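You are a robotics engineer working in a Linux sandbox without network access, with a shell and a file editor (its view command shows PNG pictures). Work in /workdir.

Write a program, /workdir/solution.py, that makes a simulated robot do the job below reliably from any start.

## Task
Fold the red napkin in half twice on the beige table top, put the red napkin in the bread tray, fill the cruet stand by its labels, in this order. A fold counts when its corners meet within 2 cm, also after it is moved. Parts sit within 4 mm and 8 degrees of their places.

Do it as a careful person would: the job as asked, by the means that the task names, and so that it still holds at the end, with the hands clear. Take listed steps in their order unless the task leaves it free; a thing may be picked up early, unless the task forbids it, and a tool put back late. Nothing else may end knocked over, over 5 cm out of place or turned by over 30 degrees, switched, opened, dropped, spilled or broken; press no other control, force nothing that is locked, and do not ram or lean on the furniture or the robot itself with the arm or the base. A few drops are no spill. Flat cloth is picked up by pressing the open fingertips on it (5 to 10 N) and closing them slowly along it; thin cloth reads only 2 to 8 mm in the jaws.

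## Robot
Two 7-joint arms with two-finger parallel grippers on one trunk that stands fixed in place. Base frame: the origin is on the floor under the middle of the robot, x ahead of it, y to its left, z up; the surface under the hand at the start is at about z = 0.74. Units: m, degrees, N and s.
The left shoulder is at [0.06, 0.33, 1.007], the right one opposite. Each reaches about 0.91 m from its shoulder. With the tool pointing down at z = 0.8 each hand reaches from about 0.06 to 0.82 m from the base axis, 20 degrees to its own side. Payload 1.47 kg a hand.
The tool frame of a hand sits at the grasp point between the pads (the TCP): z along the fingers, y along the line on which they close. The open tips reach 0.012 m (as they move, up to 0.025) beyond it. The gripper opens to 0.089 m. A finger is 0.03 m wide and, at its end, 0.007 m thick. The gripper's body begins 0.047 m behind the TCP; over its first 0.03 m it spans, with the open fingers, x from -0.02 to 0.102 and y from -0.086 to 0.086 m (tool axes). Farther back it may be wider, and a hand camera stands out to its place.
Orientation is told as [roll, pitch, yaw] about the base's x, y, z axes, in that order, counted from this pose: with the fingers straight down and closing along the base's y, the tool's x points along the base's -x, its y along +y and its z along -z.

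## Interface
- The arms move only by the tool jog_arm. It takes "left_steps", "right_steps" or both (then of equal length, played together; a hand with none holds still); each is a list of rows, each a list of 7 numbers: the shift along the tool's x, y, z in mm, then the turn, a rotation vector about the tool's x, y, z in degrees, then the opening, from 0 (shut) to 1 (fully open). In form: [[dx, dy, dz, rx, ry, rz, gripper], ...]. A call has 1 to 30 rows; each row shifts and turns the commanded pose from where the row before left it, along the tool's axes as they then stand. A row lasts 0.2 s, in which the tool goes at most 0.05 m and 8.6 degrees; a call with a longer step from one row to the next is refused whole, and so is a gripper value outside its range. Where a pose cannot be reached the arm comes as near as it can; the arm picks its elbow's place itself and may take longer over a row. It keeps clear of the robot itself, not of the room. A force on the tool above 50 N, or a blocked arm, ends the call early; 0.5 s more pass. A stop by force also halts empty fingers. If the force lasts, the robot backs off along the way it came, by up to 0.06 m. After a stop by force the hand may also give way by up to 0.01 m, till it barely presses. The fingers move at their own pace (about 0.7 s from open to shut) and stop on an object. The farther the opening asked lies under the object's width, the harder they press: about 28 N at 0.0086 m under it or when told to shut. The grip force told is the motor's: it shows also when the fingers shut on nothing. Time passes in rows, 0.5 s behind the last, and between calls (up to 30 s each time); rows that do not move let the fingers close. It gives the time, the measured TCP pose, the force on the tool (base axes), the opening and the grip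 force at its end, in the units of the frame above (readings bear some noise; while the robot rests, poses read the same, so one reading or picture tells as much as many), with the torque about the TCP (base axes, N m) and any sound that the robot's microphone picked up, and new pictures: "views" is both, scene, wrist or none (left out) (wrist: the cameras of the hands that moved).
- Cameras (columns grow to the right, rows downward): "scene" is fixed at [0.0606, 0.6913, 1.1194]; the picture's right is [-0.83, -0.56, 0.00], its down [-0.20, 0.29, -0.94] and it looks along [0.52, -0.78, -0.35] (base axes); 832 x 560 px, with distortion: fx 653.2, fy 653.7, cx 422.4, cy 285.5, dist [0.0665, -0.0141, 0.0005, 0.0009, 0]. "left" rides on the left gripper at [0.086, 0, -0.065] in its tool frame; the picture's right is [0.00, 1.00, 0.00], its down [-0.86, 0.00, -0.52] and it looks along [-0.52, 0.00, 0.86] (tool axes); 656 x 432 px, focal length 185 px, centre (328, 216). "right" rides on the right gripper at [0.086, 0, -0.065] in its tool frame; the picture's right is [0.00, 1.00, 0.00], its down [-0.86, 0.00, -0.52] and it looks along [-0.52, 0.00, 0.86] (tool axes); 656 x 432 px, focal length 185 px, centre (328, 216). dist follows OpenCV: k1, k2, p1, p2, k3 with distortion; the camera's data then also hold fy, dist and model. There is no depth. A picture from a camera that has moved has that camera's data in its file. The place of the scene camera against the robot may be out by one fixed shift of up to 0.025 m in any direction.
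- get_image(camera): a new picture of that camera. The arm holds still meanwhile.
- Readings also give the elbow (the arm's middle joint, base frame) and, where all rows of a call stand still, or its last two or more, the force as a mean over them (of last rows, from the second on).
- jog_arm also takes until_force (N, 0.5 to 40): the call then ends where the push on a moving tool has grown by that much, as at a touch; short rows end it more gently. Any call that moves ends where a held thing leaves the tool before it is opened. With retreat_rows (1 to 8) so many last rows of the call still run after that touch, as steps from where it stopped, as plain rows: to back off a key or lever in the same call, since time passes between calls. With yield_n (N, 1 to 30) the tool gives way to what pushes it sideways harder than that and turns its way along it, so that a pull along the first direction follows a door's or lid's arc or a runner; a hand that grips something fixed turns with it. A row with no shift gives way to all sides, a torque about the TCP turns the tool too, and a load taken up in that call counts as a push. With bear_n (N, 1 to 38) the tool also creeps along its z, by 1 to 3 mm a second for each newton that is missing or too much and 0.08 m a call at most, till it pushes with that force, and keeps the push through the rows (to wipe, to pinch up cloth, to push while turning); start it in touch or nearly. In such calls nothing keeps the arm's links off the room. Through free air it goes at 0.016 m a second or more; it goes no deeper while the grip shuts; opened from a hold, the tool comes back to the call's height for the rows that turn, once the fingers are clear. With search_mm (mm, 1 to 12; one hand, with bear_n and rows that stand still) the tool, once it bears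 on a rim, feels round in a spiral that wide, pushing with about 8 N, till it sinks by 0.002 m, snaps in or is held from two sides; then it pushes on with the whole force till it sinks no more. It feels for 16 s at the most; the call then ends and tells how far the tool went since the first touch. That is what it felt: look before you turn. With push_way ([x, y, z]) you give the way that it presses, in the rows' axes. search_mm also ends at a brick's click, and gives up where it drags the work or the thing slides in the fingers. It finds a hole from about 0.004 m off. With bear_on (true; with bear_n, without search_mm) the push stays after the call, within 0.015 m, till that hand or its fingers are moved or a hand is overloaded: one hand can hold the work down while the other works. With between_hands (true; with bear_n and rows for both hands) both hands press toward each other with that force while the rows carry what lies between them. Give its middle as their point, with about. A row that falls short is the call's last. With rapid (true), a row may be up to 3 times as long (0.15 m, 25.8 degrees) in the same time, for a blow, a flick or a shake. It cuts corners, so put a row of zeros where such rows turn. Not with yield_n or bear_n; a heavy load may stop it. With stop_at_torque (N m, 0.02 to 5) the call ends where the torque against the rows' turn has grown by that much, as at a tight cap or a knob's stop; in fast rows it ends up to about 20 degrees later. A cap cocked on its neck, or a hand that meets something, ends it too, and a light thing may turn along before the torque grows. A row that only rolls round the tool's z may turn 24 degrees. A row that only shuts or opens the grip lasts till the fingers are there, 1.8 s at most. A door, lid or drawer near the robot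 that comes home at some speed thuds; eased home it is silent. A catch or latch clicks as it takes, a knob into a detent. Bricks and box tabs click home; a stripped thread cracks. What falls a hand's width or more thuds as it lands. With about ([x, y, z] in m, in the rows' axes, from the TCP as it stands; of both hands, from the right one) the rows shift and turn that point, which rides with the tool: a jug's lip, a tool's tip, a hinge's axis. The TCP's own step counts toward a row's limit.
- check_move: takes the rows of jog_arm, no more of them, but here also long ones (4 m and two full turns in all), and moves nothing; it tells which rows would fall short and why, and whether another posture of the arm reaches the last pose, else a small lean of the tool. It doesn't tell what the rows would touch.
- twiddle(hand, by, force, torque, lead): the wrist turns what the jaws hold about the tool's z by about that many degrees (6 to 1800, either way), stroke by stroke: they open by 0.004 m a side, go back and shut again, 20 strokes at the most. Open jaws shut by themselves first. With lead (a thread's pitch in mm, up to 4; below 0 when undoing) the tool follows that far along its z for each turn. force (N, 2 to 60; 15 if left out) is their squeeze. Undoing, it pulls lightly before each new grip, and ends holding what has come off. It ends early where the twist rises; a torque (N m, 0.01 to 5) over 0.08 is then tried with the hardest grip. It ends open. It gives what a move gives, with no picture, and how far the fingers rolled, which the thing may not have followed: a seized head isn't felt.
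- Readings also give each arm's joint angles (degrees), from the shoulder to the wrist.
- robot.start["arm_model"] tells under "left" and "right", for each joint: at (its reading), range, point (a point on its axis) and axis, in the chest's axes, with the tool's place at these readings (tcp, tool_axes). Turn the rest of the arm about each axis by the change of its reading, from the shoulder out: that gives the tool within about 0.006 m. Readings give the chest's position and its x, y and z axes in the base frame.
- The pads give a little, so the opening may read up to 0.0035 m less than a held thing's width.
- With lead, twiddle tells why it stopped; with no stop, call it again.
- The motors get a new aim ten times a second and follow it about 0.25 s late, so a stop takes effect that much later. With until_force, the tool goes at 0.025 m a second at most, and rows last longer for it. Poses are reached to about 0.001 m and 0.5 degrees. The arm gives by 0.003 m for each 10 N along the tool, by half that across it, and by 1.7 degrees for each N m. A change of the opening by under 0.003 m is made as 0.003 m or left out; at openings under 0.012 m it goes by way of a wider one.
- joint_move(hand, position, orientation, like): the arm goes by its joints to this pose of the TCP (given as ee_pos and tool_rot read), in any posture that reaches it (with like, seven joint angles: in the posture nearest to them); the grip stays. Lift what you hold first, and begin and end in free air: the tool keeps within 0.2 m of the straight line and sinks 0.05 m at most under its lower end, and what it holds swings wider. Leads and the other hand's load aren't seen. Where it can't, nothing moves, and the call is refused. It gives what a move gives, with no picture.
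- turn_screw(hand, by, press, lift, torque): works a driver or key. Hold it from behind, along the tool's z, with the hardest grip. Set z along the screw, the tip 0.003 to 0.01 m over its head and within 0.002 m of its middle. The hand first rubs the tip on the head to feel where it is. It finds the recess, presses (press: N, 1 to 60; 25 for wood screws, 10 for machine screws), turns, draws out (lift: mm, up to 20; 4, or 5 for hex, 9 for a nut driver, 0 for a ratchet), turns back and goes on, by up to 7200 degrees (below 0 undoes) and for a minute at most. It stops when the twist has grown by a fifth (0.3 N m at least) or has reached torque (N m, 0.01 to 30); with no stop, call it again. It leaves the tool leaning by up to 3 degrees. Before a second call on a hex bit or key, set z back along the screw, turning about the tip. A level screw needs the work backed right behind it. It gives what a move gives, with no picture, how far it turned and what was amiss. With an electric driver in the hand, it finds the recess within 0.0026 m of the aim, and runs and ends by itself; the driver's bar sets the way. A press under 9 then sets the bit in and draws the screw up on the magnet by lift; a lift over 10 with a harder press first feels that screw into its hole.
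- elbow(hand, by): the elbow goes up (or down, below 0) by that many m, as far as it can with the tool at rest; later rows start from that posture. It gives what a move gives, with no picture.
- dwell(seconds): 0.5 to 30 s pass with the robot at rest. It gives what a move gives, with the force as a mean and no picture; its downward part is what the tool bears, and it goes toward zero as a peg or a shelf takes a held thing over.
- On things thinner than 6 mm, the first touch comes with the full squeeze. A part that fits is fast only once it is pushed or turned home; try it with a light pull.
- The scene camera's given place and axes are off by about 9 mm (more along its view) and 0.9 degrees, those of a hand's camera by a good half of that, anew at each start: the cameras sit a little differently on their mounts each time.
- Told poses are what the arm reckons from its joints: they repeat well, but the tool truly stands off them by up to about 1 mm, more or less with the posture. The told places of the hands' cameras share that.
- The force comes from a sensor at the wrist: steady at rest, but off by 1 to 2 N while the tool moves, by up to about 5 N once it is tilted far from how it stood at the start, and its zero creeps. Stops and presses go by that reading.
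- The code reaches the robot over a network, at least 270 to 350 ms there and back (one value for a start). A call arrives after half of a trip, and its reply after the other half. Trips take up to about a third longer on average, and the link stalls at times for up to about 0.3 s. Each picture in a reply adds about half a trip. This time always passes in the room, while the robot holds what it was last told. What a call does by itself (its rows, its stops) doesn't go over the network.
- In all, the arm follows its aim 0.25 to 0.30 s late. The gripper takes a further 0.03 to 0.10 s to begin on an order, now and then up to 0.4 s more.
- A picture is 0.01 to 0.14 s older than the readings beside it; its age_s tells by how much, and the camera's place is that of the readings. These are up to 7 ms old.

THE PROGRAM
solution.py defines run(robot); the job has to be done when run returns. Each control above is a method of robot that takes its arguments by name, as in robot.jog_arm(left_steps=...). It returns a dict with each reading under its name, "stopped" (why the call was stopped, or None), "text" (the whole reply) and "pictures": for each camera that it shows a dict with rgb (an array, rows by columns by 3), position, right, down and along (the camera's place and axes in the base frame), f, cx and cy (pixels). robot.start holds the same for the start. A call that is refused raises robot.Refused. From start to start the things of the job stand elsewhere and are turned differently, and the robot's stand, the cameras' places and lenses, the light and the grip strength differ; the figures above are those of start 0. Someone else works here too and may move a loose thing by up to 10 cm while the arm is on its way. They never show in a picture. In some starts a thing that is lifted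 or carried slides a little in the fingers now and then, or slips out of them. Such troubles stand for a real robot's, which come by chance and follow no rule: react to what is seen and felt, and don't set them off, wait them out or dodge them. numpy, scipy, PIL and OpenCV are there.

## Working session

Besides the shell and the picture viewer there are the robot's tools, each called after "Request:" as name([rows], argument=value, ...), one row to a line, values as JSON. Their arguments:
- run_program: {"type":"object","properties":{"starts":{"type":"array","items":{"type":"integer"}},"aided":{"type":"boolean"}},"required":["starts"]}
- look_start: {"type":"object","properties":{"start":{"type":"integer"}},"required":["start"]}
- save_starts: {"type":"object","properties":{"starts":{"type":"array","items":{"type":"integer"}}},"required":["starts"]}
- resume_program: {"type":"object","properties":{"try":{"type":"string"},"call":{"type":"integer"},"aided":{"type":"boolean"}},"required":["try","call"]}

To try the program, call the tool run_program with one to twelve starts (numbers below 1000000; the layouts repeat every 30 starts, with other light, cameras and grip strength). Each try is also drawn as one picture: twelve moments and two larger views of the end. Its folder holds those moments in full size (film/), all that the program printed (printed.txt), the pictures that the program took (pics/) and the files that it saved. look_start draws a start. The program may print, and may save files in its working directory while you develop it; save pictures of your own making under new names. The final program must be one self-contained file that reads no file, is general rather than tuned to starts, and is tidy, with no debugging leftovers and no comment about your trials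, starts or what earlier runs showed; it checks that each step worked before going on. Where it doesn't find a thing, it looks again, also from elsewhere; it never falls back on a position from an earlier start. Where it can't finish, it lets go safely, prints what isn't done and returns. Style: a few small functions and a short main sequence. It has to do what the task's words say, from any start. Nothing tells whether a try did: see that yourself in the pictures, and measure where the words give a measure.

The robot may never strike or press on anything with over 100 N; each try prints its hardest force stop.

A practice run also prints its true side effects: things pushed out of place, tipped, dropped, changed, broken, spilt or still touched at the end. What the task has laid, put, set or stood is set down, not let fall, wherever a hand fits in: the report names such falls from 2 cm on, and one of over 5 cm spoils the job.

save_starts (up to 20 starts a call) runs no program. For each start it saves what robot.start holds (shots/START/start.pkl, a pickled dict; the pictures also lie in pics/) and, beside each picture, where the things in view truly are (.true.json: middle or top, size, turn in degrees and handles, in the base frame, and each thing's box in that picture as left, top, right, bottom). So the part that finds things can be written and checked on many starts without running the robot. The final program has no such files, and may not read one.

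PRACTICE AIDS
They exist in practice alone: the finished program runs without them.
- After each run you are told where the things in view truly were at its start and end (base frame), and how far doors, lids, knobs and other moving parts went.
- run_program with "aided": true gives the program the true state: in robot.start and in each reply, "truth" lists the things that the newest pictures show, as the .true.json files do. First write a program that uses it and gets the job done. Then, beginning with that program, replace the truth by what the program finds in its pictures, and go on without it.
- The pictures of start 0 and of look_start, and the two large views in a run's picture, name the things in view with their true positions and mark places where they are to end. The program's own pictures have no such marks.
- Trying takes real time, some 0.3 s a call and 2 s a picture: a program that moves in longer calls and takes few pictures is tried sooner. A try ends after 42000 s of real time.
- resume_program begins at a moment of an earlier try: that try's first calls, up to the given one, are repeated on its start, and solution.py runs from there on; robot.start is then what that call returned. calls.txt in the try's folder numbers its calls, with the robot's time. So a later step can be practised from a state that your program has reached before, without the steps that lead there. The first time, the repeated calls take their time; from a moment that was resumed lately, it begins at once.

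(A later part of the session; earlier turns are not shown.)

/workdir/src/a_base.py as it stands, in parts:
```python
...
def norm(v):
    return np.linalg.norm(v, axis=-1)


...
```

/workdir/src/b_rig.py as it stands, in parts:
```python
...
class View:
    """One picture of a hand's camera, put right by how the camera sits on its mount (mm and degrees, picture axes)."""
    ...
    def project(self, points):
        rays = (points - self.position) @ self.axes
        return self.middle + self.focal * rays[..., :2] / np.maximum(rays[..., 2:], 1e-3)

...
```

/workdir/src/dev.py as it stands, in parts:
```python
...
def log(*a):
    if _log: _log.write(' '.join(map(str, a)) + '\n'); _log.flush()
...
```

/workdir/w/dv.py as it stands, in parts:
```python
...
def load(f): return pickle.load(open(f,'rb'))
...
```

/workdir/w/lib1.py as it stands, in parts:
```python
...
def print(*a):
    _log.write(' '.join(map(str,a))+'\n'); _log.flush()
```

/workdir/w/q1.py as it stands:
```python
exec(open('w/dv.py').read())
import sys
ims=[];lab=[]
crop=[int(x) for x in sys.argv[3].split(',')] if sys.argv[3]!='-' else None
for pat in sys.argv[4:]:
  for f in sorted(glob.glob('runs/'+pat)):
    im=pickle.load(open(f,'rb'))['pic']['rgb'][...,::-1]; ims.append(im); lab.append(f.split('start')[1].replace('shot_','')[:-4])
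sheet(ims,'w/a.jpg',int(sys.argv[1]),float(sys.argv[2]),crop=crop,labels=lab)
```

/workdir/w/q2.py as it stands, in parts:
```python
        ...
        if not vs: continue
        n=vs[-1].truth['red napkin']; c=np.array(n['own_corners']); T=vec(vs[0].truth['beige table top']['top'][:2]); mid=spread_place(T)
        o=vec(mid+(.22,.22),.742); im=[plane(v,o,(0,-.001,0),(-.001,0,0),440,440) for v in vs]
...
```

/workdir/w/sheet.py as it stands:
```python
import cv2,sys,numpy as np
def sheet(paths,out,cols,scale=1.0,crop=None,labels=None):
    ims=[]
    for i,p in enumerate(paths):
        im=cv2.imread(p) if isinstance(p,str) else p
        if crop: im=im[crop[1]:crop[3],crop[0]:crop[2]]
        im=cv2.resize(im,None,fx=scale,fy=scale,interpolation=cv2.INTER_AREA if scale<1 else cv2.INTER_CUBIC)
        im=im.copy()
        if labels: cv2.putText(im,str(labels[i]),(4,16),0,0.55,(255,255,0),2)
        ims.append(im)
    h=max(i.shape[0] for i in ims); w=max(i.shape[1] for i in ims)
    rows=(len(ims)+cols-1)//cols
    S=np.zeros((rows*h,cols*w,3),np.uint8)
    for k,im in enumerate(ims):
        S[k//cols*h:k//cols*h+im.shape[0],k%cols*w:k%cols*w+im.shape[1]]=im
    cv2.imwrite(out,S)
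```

View /workdir/w/a.jpg

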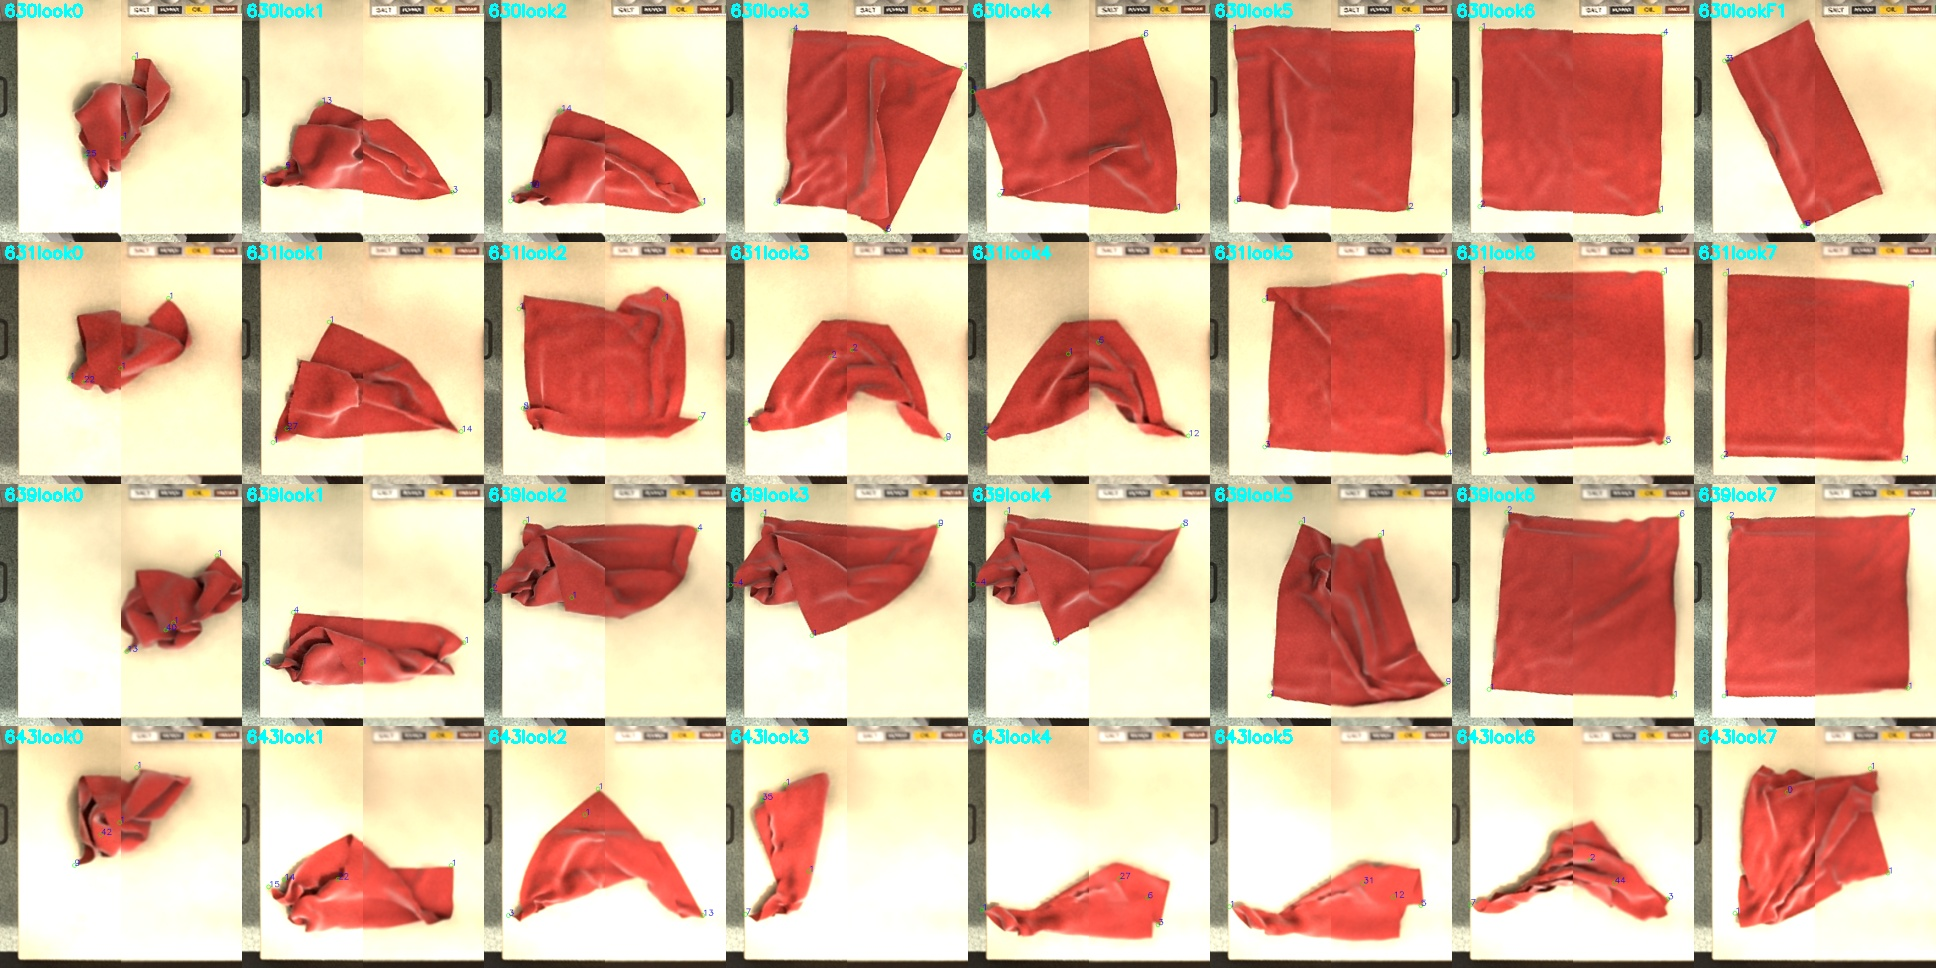

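```bash
cd /workdir && for s in 631 635 639 630 647; do echo "=== $s"; awk '/ROUND F1/{p=1} p' runs/030_start$s/log.txt | grep -E "^MID|SHRINK|NAP|ROUND F| (pinched|layA) " | sed 's/wall[0-9]* //; s/ q \[.*\] F/ F/; s/  */ /g; s/top.*mm/mm/' | cut -c1-260 | head -$([ $s = 631 ] && echo 19 || echo 12); done
```

```text
=== 631
ROUND F1 call 149 area 0.492 [0.341 0.153 0.332 0.143] [[0.351, 0.039], [0.662, 0.181], [0.594, 0.318], [0.296, 0.171]]
 NAP [[0.594, 0.322, 0.742], [0.591, 0.32, 0.744], [0.299, 0.162, 0.745], [0.295, 0.175, 0.752]] mm [ 4 15 330 332 333 336]
MID left [0.296 0.171] [0.594 0.318] [[0.511, 0.11], [0.444, 0.246]] {'left': [0.452, 0.229, 0.767, 116.283, -0.0, 0.0], 'right': [0.504, 0.124, 0.767, -63.717, -3.542, 7.173]}
#152 t358.9 pinched left [ 0.451 0.229 0.781 116.201 -0.312 0.181] F [0.1, 0.2, -0.3] w 0.002
#152 t358.9 pinched right [ 0.504 0.126 0.78 -63.886 -3.7 7.096] F [0.3, 0.3, -0.4] w 0.0032
 NAP mid [[0.591, 0.314, 0.743], [0.577, 0.31, 0.744], [0.315, 0.167, 0.746], [0.304, 0.171, 0.75]] mm [ 12 15 298 306 313 321]
SHRINK 0.003 [[ 0.165 0.012]
ROUND F2 call 162 area 0.499 [0.334 0.156 0.33 0.145] [[0.374, 0.04], [0.671, 0.191], [0.595, 0.328], [0.306, 0.168]]
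 NAP [[0.596, 0.332, 0.742], [0.591, 0.328, 0.744], [0.313, 0.169, 0.745], [0.302, 0.17, 0.749]] mm [ 7 12 320 327 329 336]
MID left [0.306 0.169] [0.595 0.328] [[0.525, 0.113], [0.449, 0.251]] {'left': [0.458, 0.234, 0.767, 118.818, -0.0, 0.0], 'right': [0.518, 0.126, 0.767, -61.182, -3.856, 7.009]}
#165 t378.7 pinched left [ 0.459 0.234 0.78 118.7 0.136 -0.04 ] F [0.1, -0.1, -0.4] w 0.0032
#165 t378.7 pinched right [ 0.517 0.127 0.778 -61.313 -3.522 6.85 ] F [0.1, 0.4, 0.1] w 0.0027
 NAP mid [[0.582, 0.327, 0.743], [0.578, 0.323, 0.745], [0.33, 0.185, 0.745], [0.318, 0.185, 0.749]] mm [ 6 13 284 289 294 300]
SHRINK 0.032 [[ 0.148 0.021]
 NAP hang [[0.562, 0.319, 0.757], [0.568, 0.317, 0.762], [0.538, 0.312, 0.774], [0.538, 0.302, 0.759]] mm [ 8 18 29 30 33 34]
#174 t388.8 layA left [ 0.378 0.193 0.771 118.7 0.088 0.048] F [0.5, -0.1, 0.4] w 0.0032
#174 t388.8 layA right [ 0.439 0.085 0.773 -61.022 -3.712 7.318] F [0.9, 0.6, 3.2] w 0.0032
 NAP layA [[0.5, 0.29, 0.742], [0.502, 0.285, 0.748], [0.46, 0.286, 0.746], [0.498, 0.286, 0.741]] mm [ 5 8 8 38 40 42]
 NAP hang [[0.56, 0.322, 0.757], [0.566, 0.319, 0.761], [0.546, 0.322, 0.776], [0.543, 0.309, 0.758]] mm [ 8 21 22 24 25 25]
=== 635
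ROUND F1 call 96 area 0.519 [0.34 0.162 0.326 0.16 ] [[0.404, 0.003], [0.708, 0.154], [0.629, 0.295], [0.337, 0.148]]
 NAP [[0.632, 0.299, 0.744], [0.335, 0.151, 0.741], [0.338, 0.138, 0.744], [0.636, 0.287, 0.745]] mm [ 13 14 330 332 333 335]
MID left [0.337 0.148] [0.629 0.295] [[0.556, 0.076], [0.484, 0.219]] {'left': [0.493, 0.202, 0.767, 116.683, -0.0, 0.0], 'right': [0.549, 0.09, 0.767, -63.317, -3.592, 7.148]}
#99 t233.2 pinched left [ 0.493 0.202 0.781 116.4 -0.09 -0.044] F [-0.1, 0.1, 0.0] w 0.0021
#99 t233.2 pinched right [ 0.548 0.091 0.78 -63.507 -3.391 7.025] F [-0.2, 0.1, 0.2] w 0.0029
 NAP mid [[0.623, 0.29, 0.744], [0.348, 0.153, 0.741], [0.351, 0.145, 0.744], [0.621, 0.278, 0.743]] mm [ 9 12 300 301 307 308]
SHRINK 0.027 [[ 0.151 0.019]
 NAP hang [[0.592, 0.218, 0.741], [0.579, 0.188, 0.741], [0.586, 0.243, 0.76], [0.637, 0.261, 0.763]] mm [32 33 54 59 66 96]
#108 t243.1 layA left [ 0.429 0.155 0.771 116.9 0. 0. ] F [0.1, 0.0, 0.1] w 0.0021
#108 t243.1 layA right [ 0.486 0.044 0.773 -62.944 -3.29 7.752] F [0.5, 0.4, 4.2] w 0.0032
 NAP layA [[0.598, 0.216, 0.75], [0.56, 0.168, 0.74], [0.565, 0.208, 0.751], [0.564, 0.225, 0.742]] mm [19 34 36 42 57 62]
 NAP hang [[0.615, 0.196, 0.741], [0.602, 0.19, 0.756], [0.612, 0.258, 0.757], [0.623, 0.267, 0.764]] mm [16 21 64 69 75 80]
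=== 639
ROUND F1 call 168 area 0.493 [0.338 0.149 0.32 0.157] [[0.35, 0.037], [0.652, 0.187], [0.579, 0.318], [0.289, 0.181]]
 NAP [[0.579, 0.325, 0.742], [0.583, 0.321, 0.741], [0.287, 0.183, 0.741], [0.292, 0.187, 0.743]] mm [ 6 7 318 320 325 327]
MID left [0.289 0.181] [0.579 0.318] [[0.502, 0.104], [0.437, 0.242]] {'left': [0.445, 0.225, 0.767, 115.191, -0.0, 0.0], 'right': [0.496, 0.118, 0.767, -64.809, -3.405, 7.239]}
#171 t409.7 pinched left [ 0.446 0.226 0.781 115.2 -0.085 0.181] F [0.1, -0.2, 0.1] w 0.0032
#171 t409.7 pinched right [ 0.496 0.119 0.781 -64.614 -3.293 7.403] F [-0.4, -0.3, -0.3] w 0.0043
 NAP mid [[0.567, 0.316, 0.741], [0.571, 0.312, 0.741], [0.305, 0.199, 0.741], [0.313, 0.205, 0.742]] mm [ 6 10 277 279 287 289]
SHRINK 0.027 [[ 0.15 0.029]
 NAP hang [[0.56, 0.315, 0.761], [0.557, 0.308, 0.758], [0.547, 0.312, 0.758], [0.542, 0.315, 0.774]] mm [ 8 11 14 17 22 23]
#180 t420.2 layA left [ 0.38 0.196 0.772 115.2 0.037 -0.314] F [-0.2, 0.0, 0.4] w 0.0032
#180 t420.2 layA right [ 0.429 0.091 0.771 -65. -3.296 7.069] F [-0.2, 0.1, 1.3] w 0.0028
 NAP layA [[0.507, 0.286, 0.745], [0.509, 0.281, 0.745], [0.504, 0.284, 0.744], [0.48, 0.283, 0.741]] mm [ 4 5 6 24 27 29]
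 NAP hang [[0.561, 0.316, 0.761], [0.56, 0.308, 0.758], [0.556, 0.317, 0.759], [0.55, 0.316, 0.773]] mm [ 5 9 10 15 16 20]
=== 630
ROUND F1 call 119 area 0.52 [0.338 0.159 0.328 0.154] [[0.359, -0.001], [0.666, 0.141], [0.589, 0.28], [0.293, 0.138]]
 NAP [[0.595, 0.285, 0.743], [0.294, 0.143, 0.741], [0.295, 0.138, 0.746], [0.595, 0.279, 0.743]] mm [ 6 7 330 331 333 334]
MID left [0.293 0.138] [0.589 0.279] [[0.511, 0.062], [0.443, 0.205]] {'left': [0.451, 0.188, 0.767, 115.523, -0.0, 0.0], 'right': [0.504, 0.076, 0.767, -64.477, -3.447, 7.219]}
#122 t282.3 pinched left [ 0.451 0.189 0.781 115.5 -0.09 -0.043] F [-0.4, -0.1, -0.1] w 0.0108
#122 t282.3 pinched right [ 0.504 0.076 0.78 -64.714 -3.237 7.318] F [-0.8, -0.7, -0.2] w 0.0091
 NAP pepper-done [[0.583, 0.27, 0.744], [0.316, 0.15, 0.741], [0.318, 0.146, 0.746], [0.58, 0.266, 0.744]] mm [ 5 7 288 288 293 293]
 NAP herbs-done [[0.583, 0.27, 0.744], [0.316, 0.15, 0.741], [0.318, 0.146, 0.746], [0.58, 0.266, 0.744]] mm [ 5 7 288 288 293 293]
 NAP oil-done [[0.583, 0.27, 0.744], [0.316, 0.15, 0.741], [0.318, 0.146, 0.746], [0.58, 0.266, 0.744]] mm [ 5 7 288 288 293 293]
 NAP vinegar-done [[0.583, 0.27, 0.744], [0.316, 0.15, 0.741], [0.318, 0.146, 0.746], [0.58, 0.266, 0.744]] mm [ 5 7 288 288 293 293]
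 NAP salt-done [[0.583, 0.27, 0.744], [0.316, 0.15, 0.741], [0.318, 0.146, 0.746], [0.58, 0.266, 0.744]] mm [ 5 7 288 288 293 293]
 NAP salt-done [[0.583, 0.27, 0.744], [0.316, 0.15, 0.741], [0.318, 0.146, 0.746], [0.58, 0.266, 0.744]] mm [ 5 7 288 288 293 293]
=== 647
ROUND F1 call 110 area 0.51 [0.341 0.153 0.322 0.157] [[0.398, 0.086], [0.709, 0.227], [0.638, 0.362], [0.343, 0.233]]
 NAP [[0.637, 0.361, 0.743], [0.635, 0.363, 0.741], [0.336, 0.234, 0.745], [0.341, 0.23, 0.744]] mm [ 3 6 323 324 326 327]
MID left [0.343 0.233] [0.638 0.362] [[0.556, 0.15], [0.491, 0.297]] {'left': [0.499, 0.279, 0.767, 113.738, -0.0, 0.0], 'right': [0.549, 0.164, 0.767, -66.262, -3.22, 7.323]}
#113 t253.8 pinched left [ 0.498 0.28 0.78 113.8 -0.406 -0.07 ] F [0.6, -0.6, 0.3] w 0.002
#113 t253.8 pinched right [ 0.548 0.164 0.779 -66.079 -3.516 7.192] F [-0.5, 0.0, -0.2] w 0.0027
 NAP salt-done [[0.618, 0.356, 0.741], [0.63, 0.352, 0.741], [0.35, 0.232, 0.745], [0.357, 0.232, 0.744]] mm [ 7 13 289 295 298 305]
 NAP salt-done [[0.618, 0.356, 0.741], [0.63, 0.352, 0.741], [0.35, 0.232, 0.745], [0.357, 0.232, 0.744]] mm [ 7 13 289 295 298 305]
 NAP pepper-done [[0.618, 0.356, 0.741], [0.63, 0.352, 0.741], [0.35, 0.232, 0.745], [0.357, 0.232, 0.744]] mm [ 7 13 289 295 298 305]
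 NAP herbs-done [[0.618, 0.356, 0.741], [0.63, 0.352, 0.741], [0.35, 0.232, 0.745], [0.357, 0.232, 0.744]] mm [ 7 13 289 295 298 305]
 NAP oil-done [[0.618, 0.356, 0.741], [0.63, 0.352, 0.741], [0.35, 0.232, 0.745], [0.357, 0.232, 0.744]] mm [ 7 13 289 295 298 305]
 NAP vinegar-done [[0.618, 0.356, 0.741], [0.63, 0.352, 0.741], [0.35, 0.232, 0.745], [0.357, 0.232, 0.744]] mm [ 7 13 289 295 298 305]
```

```bash
cd /workdir && python3 w/q1.py 3 0.75 - '030_start631/shot_*_mid.pkl' '030_start639/shot_*_mid.pkl' '030_start635/shot_*_mid.pkl'
```

```text
(no output)
```

View /workdir/w/a.jpg

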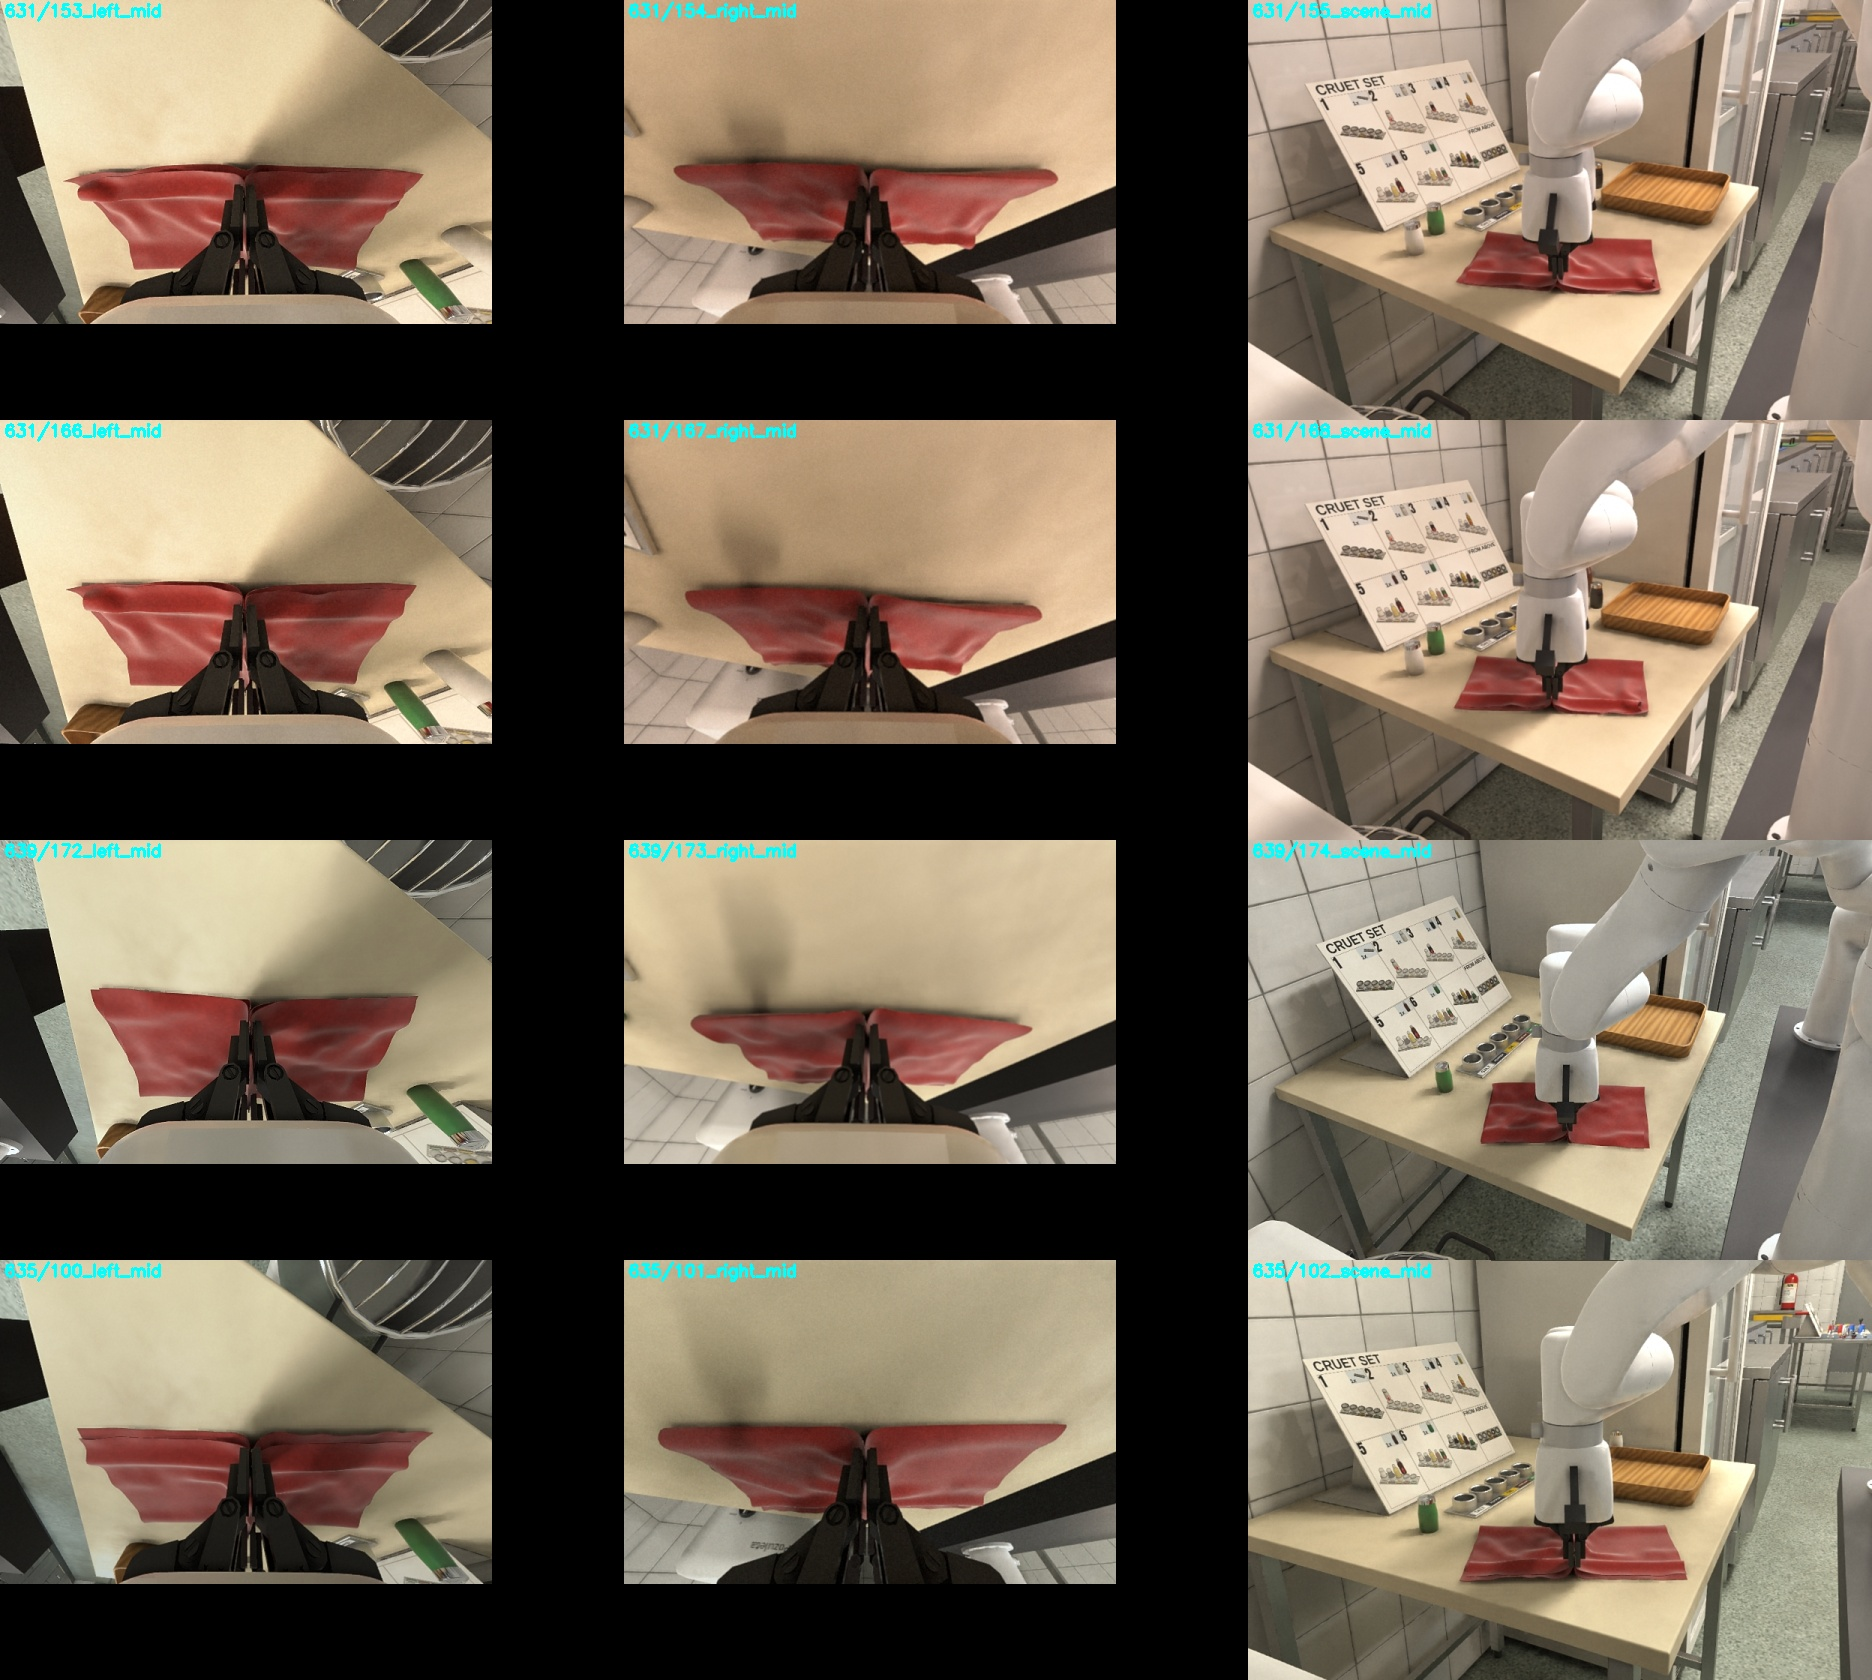

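```bash
cd /workdir && ls runs/030_start639 | awk -F_ '$2>=175' | tr '\n' ' '; python3 - <<'E'
exec(open('w/dv.py').read())
ims=[];lab=[]
for s in (631,639,635):
    run=glob.glob(f'runs/030_start{s}')[0]
    fs=sorted(glob.glob(run+'/shot_*'))
    sel=[f for f in fs if 'layA' in f or 'layD' in f]
    n=int(sel[0].split('shot_')[1][:3]); hang=[f for f in fs if 'hang' in f and n-4<int(f.split('shot_')[1][:3])<n]
    for f in hang+[f for f in sel if 'right' not in f]:
        d=load(f); im=d['pic']['rgb'][...,::-1]
        c=np.array(d['truth']['red napkin']['own_corners']).mean(0); v=View(d['pic']); p=v.project(c+(0,0,.03*('hang' in f))).astype(int)
        r=80 if 'scene' in f else 90
        im=np.pad(im,((200,200),(200,200),(0,0)))[p[1]+200-r:p[1]+200+r,p[0]+200-r:p[0]+200+r]
        ims.append(cv2.resize(im,(380,380),interpolation=cv2.INTER_CUBIC)); lab.append(f.split('start')[1].replace('shot_','')[:-4])
sheet(ims,'w/a.jpg',5,1,labels=lab)
E
```

```text
shot_176_scene_hang.pkl shot_178_left_layA.pkl shot_179_right_layA.pkl shot_180_scene_layA.pkl shot_182_scene_hang.pkl shot_184_left_layB.pkl shot_185_right_layB.pkl shot_186_scene_layB.pkl shot_188_scene_hang.pkl shot_190_scene_shaken.pkl shot_192_left_layD.pkl shot_193_right_layD.pkl shot_194_scene_layD.pkl shot_198_left_freed.pkl shot_199_scene_freed.pkl shot_204_left_ironed.pkl shot_205_scene_ironed.pkl shot_208_left_nipping.pkl shot_212_left_nipped0.pkl shot_213_scene_nipped0.pkl shot_216_left_nipping.pkl shot_221_left_nipped1.pkl shot_222_scene_nipped1.pkl shot_226_left_lookF2.pkl shot_227_right_lookF2.pkl shot_228_scene_lookF2.pkl shot_234_left_slid.pkl shot_238_left_taken.pkl shot_240_scene_hang.pkl shot_242_left_laid.pkl shot_246_left_tray.pkl shot_247_scene_tray.pkl 
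```

View /workdir/w/a.jpg

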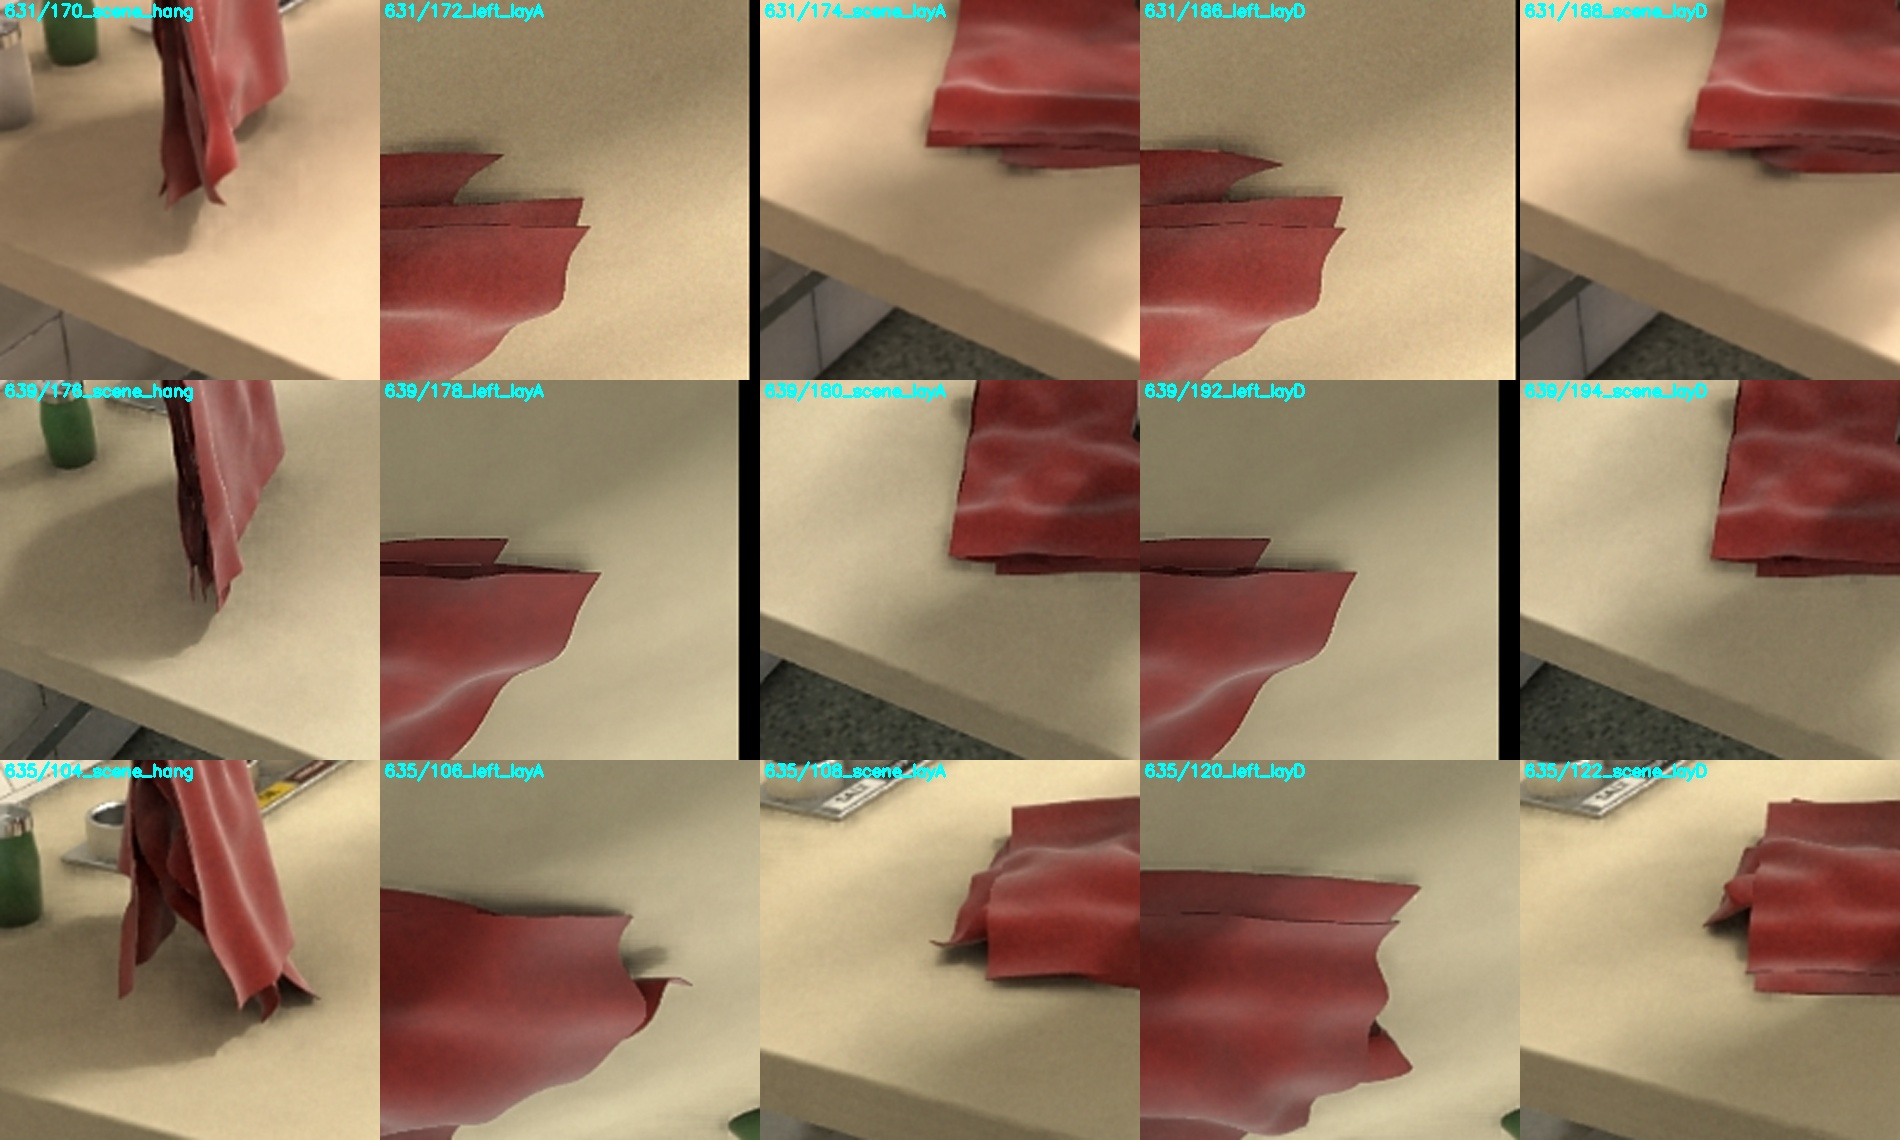

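```bash
cd /workdir && ls runs | cut -c1-3 | uniq -c | tr '\n' ' '; echo; for r in 012 013 014 015 016 017 018 019 020 021 022 023 024 025 026 027 028 029; do python3 w/sum.py "$r*" 1 2>/dev/null | sed 's/ #[0-9]*//g' | grep -E "RF1|RF2" | sed -E 's/^([0-9]+_start[0-9]+).*\|RF1/\1 F1/; s/(STOP|SHORT)[^|]*//g' | cut -c1-230; done
```

```text
      1 003       6 004       1 005      10 006      12 007       4 008       6 009       1 010       1 011       6 012       1 013       1 014       2 015       1 016       1 017       6 018       1 019       1 020       1 021       1 022       1 023       1 024       6 025       6 026      12 027      12 028      12 029      12 030 
012_start15 F1 a0.515 w15 w888  |RF2 a0.288 w888 w24
012_start38 F1 a0.51 w20 w887  |RF2 a0.269 w887 w20
012_start45 F1 a0.513 w16 w883  |RF2 a0.307 w883 w24
014_start38 w0 w0  |RF2[0.154 a0.142 w0 w0 
017_start38 w20 w29  |RF2[0.154 a0.163 w0 w0  |RF3[0.154 a0.164
018_start68 F1 a1.028 [316 336 d462/463]
018_start79 F1 a0.511 [11 14] |RF2 a0.268 <5 7 23> w28 w888 hang<23 34 65> laid<18 23 49> tray<18 21 52>
018_start98 F1 a0.507 [18 29] w36 w27 hang<27 31 61> laid<21 25 58>  |RF2 a0.275 <21 22 55> w20 w888
018_start109 F1 a0.517 [19 21] w29 w104 hang<27 32 52> laid<18 27 69>  |RF2 a0.267 <18 27 67> w24 w883 hang<17 34 43> laid<15 15 53> tray<15 17 53>
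025_start8 F1 a0.485 [26 41] w84 w32 hang[21 37]  |RF2 a0.269 w36 w888 hang<22 26 121> laid<18 26 92> tray<33 43 123>
025_start38 F1 a0.526 [6 45] w29 w41 hang[25 31] laid<20 27 59>  |RF2 a0.261 <14 18 32> w35 w887 hang<6 15 27> laid<7 15 28> tray<6 13 33>
025_start45 F1 a0.482 [4 51] w35 w29 hang[24 43] laid<16 32 74>  |RF2 a0.229 <14 30 62> w104 w883 laid<20 42 98> tray<19 43 98>
025_start79 F1 a0.514 [14 20] w23 w87  |RF2 a0.509 [9 20] w28 w60 hang[15 45] half<17 68 134> laid<12 18 77>  |RF2 a0.25 <17 18 80> w32 w888
025_start98 F1 a0.518 [8 13] w27 w108  |RF2 a0.286 w20 w888  |RF3 a0.285 w24 w888 REFUSED joint_move it found no way there; nothing moved
025_start135 F1 a0.523 [14 21] w28 w28 hang[14 27] laid<5 13 44>  |RF2 a0.255 <3 13 28> w125 w888 laid<5 14 42> tray<2 6 26>
026_start128 F1 a0.493 [11 13] w33 w104 hang<14 31 64> laid<20 35 77>  |RF2 a0.273 <19 39 79> stack0<19 39 79> stack1<19 39 79> w89 w888
026_start139 F1 a0.525 [8 16] w96 w96  |RF2 a0.331 w36 w884
026_start158 F1 a0.534 [30 56] w26 w33 hang<20 47 102> laid<25 49 102>  |RF2 a0.292 <27 48 103> stack0<27 48 103> stack1<27 48 103> w23 w888 again<22 51 111> w23 w888 again<30 48 117> tray<30 48 117>
026_start165 F1 a0.491 [11 19] w25 w101  |RF2 a0.451 [18 18] w29 w104 hang<27 33 81> laid<11 13 90>  |RF2 a0.296 <11 13 89> stack0<11 13 89> stack1<11 13 89> w36 w887 hang<15 25 66> laid<16 17 70> tray<16 17 63>
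026_start169 F1 a0.499 [6 14] w101 w108  |RF2 a0.304 w91 w883
026_start195 F1 a0.477 [9 16] w27 w24  |RF2 a0.424 [7 11] w93 w33 hang<27 38 61> laid<17 28 76>  |RF2 a0.276 <18 28 74> stack0<18 28 74> stack1<18 28 74> w57 w885 hang<14 40 57> laid<16 39 64> tray<11 48 65>
027_start248 F1 a0.497 [4 20] w29 w19  |RF2 a0.454 [2 15] w29 w24 hang<20 22 35> laid<12 12 50>  |RF2 a0.259 <10 12 50> slid<9 12 49> w29 w888 hang<5 21 36> laid<6 20 39> tray<6 20 39> 
027_start255 F1 a0.496 [2 33] w20 w20  |RF2 a0.479 [17 33] w24 w27 hang<23 27 37> laid<7 21 51>  |RF2 a0.261 <7 21 52> slid<6 21 50> w76 w888 hang<1 27 32> laid<5 32 53> tray<5 31 53> probed<2 33 57>
027_start259 F1 a0.515 [5 13] w20 w20  |RF2 a0.489 [7 11] CHEW [0.0023, 0.0093] w23 w29 hang<14 19 39> laid<16 18 40>  |RF2 a0.267 <16 18 40> slid<16 19 40> w96 w887 hang<16 19 35> laid<14 16 31> tray<14 16 31> probed<13 18 31>
027_start285 F1 a0.499 [2 12] w20 w20  |RF2 a0.477 [1 26] CHEW [0.0028, 0.008] w28 w24 hang<14 16 43> laid<24 38 58>  |RF2 a0.298 <24 43 58> slid<25 46 61> w40 w888 hang<13 54 102> laid<18 41 56> tray<18 41 56> 
027_start308 F1 a0.496 [5 13] |RF2 a0.269 <4 21 37> slid<3 20 35> w47 w889 hang<2 17 34> laid<9 11 30> tray<9 10 29> 
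027_start315 F1 a0.51 [8 9] w36 w23 hang[10 14] laid<14 24 45>  |RF2 a0.264 <14 19 43> slid<16 19 38> w27 w888 hang<13 16 46> laid<16 17 52> tray<16 16 51> probed<16 16 51>
027_start319 F1 a0.5 [15 16] w32 w27 |RF2 a0.188 <5 25 89> slid<6 28 88> w32 w864 hang<1 35 98> laid<4 33 104> tray<4 34 100> probed<3 34 101>
027_start338 F1 a0.531 [18 22] w27 w27 hang[31 37] laid<16 30 71>  |RF2 a0.244 <11 36 81> slid<12 36 80> w48 w887 hang<18 23 56> laid<13 15 51> tray<12 14 52> 
027_start345 F1 a0.47 [5 49] w45 w28 hang[14 45] laid<19 27 61>  |RF2 a0.222 <32 33 62> slid<11 26 61> w48 w885 hang<21 21 63> laid<17 19 66> tray<17 18 65> probed<21 27 68>
027_start349 F1 a0.517 [9 33] w24 w40 hang[34 50] laid<5 32 49>  |RF2 a0.267 <28 31 52> slid<19 32 49> w44 w884 hang<15 19 38> laid<11 25 32> tray<11 26 32> probed<7 26 34>
028_start368 F1 a0.504 [5 6] CHEW [0.0079, 0.0029] w29 w23 hang<12 17 32> laid<9 12 28>  |RF2 a0.262 <8 12 28>
028_start375 F1 a0.508 [5 6] w48 w20 hang<9 10 26> laid<2 11 14>  |RF2 a0.261 <2 12 15>
028_start379 F1 a0.475 [6 9] CHEW [0.008, 0.0029] w19 w29 hang<26 43 73> laid<25 38 94>  |RF2 a0.27 <26 39 94>
028_start398 F1 a0.499 [9 10] w36 w23 laid<7 14 59> free<7 16 73> stroked<5 23 84>  |RF2 a0.257 <5 23 84>
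028_start405 F1 a0.487 [9 11] CHEW [0.0041, 0.0187] |RF2 a0.263 <9 42 56>
028_start409 F1 a0.5 [8 30] |RF2 a0.5 [8 30]
028_start428 F1 a0.487 [10 11] |RF2 a0.479 [10 11]
028_start435 F1 a0.503 [9 10] CHEW [0.0085, 0.0075] |RF2 a0.489 [6 9]
028_start458 F1 a0.491 [11 16] w16 w888  |RF2 a0.289
028_start465 F1 a0.479 [8 9] w20 w889  |RF2 a0.269
028_start469 F1 a0.495 [11 36] w27 w885 laid<29 35 73> free<29 34 73> stroked<27 34 71> <run_path>.Failed: the napkin is not in sight
```

```bash
cd /workdir && cat > w/g1.py <<'E'
# corner vectors in fold-2 axes (along, hem, z) relative to their mean
import sys,glob,re,numpy as np,ast
np.set_printoptions(precision=0,suppress=True,linewidth=200)
for r in sorted(sum((glob.glob('runs/'+p) for p in sys.argv[1:]),[])):
    L=open(r+'/log.txt').read().split('\n'); k=[i for i,l in enumerate(L) if l.startswith('ROUND F1')]
    if not k: continue
    ax=None; out=[]
    for l in L[k[0]:]:
        m=re.match(r'  NAP (\w*) ?(\[\[.*\]\])',l)
        if not m: continue
        c=np.array(ast.literal_eval(m.group(2)))*1000; d=np.linalg.norm(c[:,None]-c,axis=2)
        if ax is None:
            o=np.argsort(c[:,0]); near=sorted(o[:2],key=lambda i:c[i,2]); far=sorted(o[2:],key=lambda i:c[i,2])
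            a=(c[far].mean(0)-c[near].mean(0))*(1,1,0); a/=np.linalg.norm(a); ax=np.array([a,(-a[1],a[0],0),(0,0,1)])
        if d.max()>200: out.append(f'{m.group(1) or "-"}: near{(ax@(c[near[1]]-c[near[0]]))[:2]} far{(ax@(c[far[1]]-c[far[0]]))[:2]}')
        else: out.append(f'{m.group(1) or "-"}({d.max():.0f}): '+' '.join(n+str((c[i]-c[far[0]])@ax.T) for n,i in (('fT',far[1]),('nB',near[0]),('nT',near[1]))))
    print(r[5:]); print(re.sub(r'\. *',' ','\n'.join('   '+x for x in dict.fromkeys(out))))
E
python3 w/g1.py 030_start639 030_start631 028_start368 028_start375 027_start259 027_start248
```

```text
027_start248
   -: near[-3 2 ] far[  2 -18 ]
   pinched: near[ 0 -2 ] far[  8 -12 ]
   -: near[ 0 -2 ] far[  7 -12 ]
   pinched: near[ 4 -4 ] far[14 -5 ]
   hang(35): fT[ -9 1 -25 ] nB[-28 6 -21 ] nT[-26 -9 -5 ]
   laid(50): fT[20 2 -5 ] nB[ 8 4 -7 ] nT[-25 -18 -6 ]
   -(50): fT[19 -1 -4 ] nB[ 7 2 -6 ] nT[-27 -21 -5 ]
   slid(49): fT[ 7 17 -4 ] nB[ 0 6 -6 ] nT[ 11 -32 -5 ]
   pinched(49): fT[12 32 -2 ] nB[ 6 22 -4 ] nT[ 17 -17 -4 ]
   hang(36): fT[13 33 -8 ] nB[ 9 29 -9 ] nT[19 -1 -8 ]
   laid(39): fT[16 35 3 ] nB[14 34 -2 ] nT[26 19 -4 ]
   tray(39): fT[15 36 3 ] nB[13 35 -2 ] nT[25 19 -3 ]
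   probed(38): fT[14 35 -1 ] nB[11 35 -4 ] nT[22 18 -4 ]
027_start259
   -: near[-1 13 ] far[1 4 ]
   pinched: near[-1 12 ] far[-8 -0 ]
   -: near[ 0 11 ] far[-7 -1 ]
   pinched: near[9 7 ] far[-14 -5 ]
   hang(39): fT[10 -2 16 ] nB[-25 6 2 ] nT[-19 6 15 ]
   laid(40): fT[-14 -7 0 ] nB[-15 11 0 ] nT[-40 0 0 ]
   -(40): fT[-14 -7 0 ] nB[-15 11 0 ] nT[-40 0 0 ]
   slid(40): fT[  3 -15 0 ] nB[-15 -11 0 ] nT[-10 -39 0 ]
   pinched(41): fT[  3 -15 0 ] nB[-16 -11 0 ] nT[-12 -39 0 ]
   hang(35): fT[  5 -18 0 ] nB[-12 -11 0 ] nT[ -4 -35 0 ]
   laid(31): fT[  7 -19 -4 ] nB[-10 -8 -4 ] nT[ -4 -31 -4 ]
   tray(31): fT[  7 -19 -4 ] nB[-10 -8 -4 ] nT[ -4 -31 -5 ]
   probed(31): fT[ 11 -22 0 ] nB[-10 -8 0 ] nT[ -4 -30 0 ]
028_start368
   -: near[-1 -6 ] far[4 3 ]
   pinched: near[ -3 -10 ] far[1 6 ]
   hang(32): fT[10 12 8 ] nB[-22 12 8 ] nT[-20 1 3 ]
   laid(28): fT[0 9 0 ] nB[-22 9 0 ] nT[ -4 -11 0 ]
   -(28): fT[1 8 0 ] nB[-22 8 0 ] nT[ -3 -12 0 ]
028_start375
   -: near[ 0 -2 ] far[-0 4 ]
   pinched: near[ 0 -2 ] far[-0 8 ]
   hang(26): fT[-4 8 4 ] nB[-23 7 -1 ] nT[-23 11 7 ]
   laid(14): fT[-1 12 -1 ] nB[-1 2 -1 ] nT[-12 6 -1 ]
   -(15): fT[-2 14 0 ] nB[-1 2 -1 ] nT[-13 5 -1 ]
030_start631
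   -: near[ 2 13 ] far[-4 -0 ]
   mid: near[-8 9 ] far[-14 3 ]
   -: near[-9 6 ] far[-6 -1 ]
   mid: near[-11 6 ] far[-5 -2 ]
   hang(34): fT[ 4 -5 5 ] nB[-25 5 17 ] nT[-29 -4 2 ]
   layA(42): fT[-1 -5 6 ] nB[-37 15 4 ] nT[-4 -3 -1 ]
   hang(25): fT[ 4 -5 4 ] nB[-12 6 19 ] nT[-21 -4 1 ]
   layB(41): fT[-1 -8 5 ] nB[-36 14 6 ] nT[-3 -4 -2 ]
   hang(30): fT[ 3 -6 3 ] nB[-12 11 21 ] nT[-20 -4 1 ]
   shaken(29): fT[ 5 -6 3 ] nB[-10 11 21 ] nT[-19 -5 1 ]
   layD(39): fT[-1 -8 6 ] nB[-34 13 7 ] nT[-3 -4 -1 ]
   freed(40): fT[-1 -8 6 ] nB[-34 14 7 ] nT[-3 -4 -1 ]
   ironed(74): fT[-23 41 52 ] nB[-34 17 6 ] nT[-5 -4 -4 ]
030_start639
   -: near[6 1 ] far[-2 5 ]
   mid: near[10 2 ] far[-2 5 ]
   hang(23): fT[6 5 3 ] nB[-7 8 0 ] nT[-11 13 16 ]
   layA(29): fT[0 5 0 ] nB[-3 5 -1 ] nT[-25 14 -4 ]
   hang(20): fT[4 7 3 ] nB[ 0 10 1 ] nT[-6 12 15 ]
   layB(31): fT[-0 7 -1 ] nB[-3 5 -2 ] nT[-26 16 -5 ]
   hang(19): fT[4 6 3 ] nB[1 9 1 ] nT[-5 11 15 ]
   shaken(17): fT[6 5 3 ] nB[1 9 0 ] nT[-2 10 14 ]
   layD(29): fT[-0 7 0 ] nB[-2 5 -1 ] nT[-25 15 -4 ]
   freed(29): fT[-0 7 0 ] nB[-2 5 -1 ] nT[-25 15 -4 ]
   ironed(27): fT[-1 4 3 ] nB[-5 1 -1 ] nT[-24 12 -3 ]
   nipping(30): fT[10 7 5 ] nB[ -0 1 -13 ] nT[ -2 10 -22 ]
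   nipped0(32): fT[-1 6 11 ] nB[ 0 3 -9 ] nT[-16 14 -16 ]
   nipping(37): fT[11 11 -5 ] nB[  9 11 -24 ] nT[  8 5 -36 ]
   nipped1(32): fT[ 2 12 -1 ] nB[  3 5 -13 ] nT[  1 2 -31 ]
   -(31): fT[ 2 11 2 ] nB[-2 5 -8 ] nT[ -5 5 -27 ]
   slid(25): fT[-9 -1 7 ] nB[ 7 1 -3 ] nT[-11 -10 -16 ]
   taken(24): fT[-8 -1 6 ] nB[ 8 -0 -3 ] nT[-12 -13 -10 ]
   hang(22): fT[-5 3 5 ] nB[ 7 0 -2 ] nT[ -9 -16 1 ]
   laid(23): fT[-7 -1 6 ] nB[7 0 2 ] nT[-11 -14 -5 ]
   tray(23): fT[-7 -1 6 ] nB[ 6 -1 1 ] nT[-11 -15 -5 ]
```

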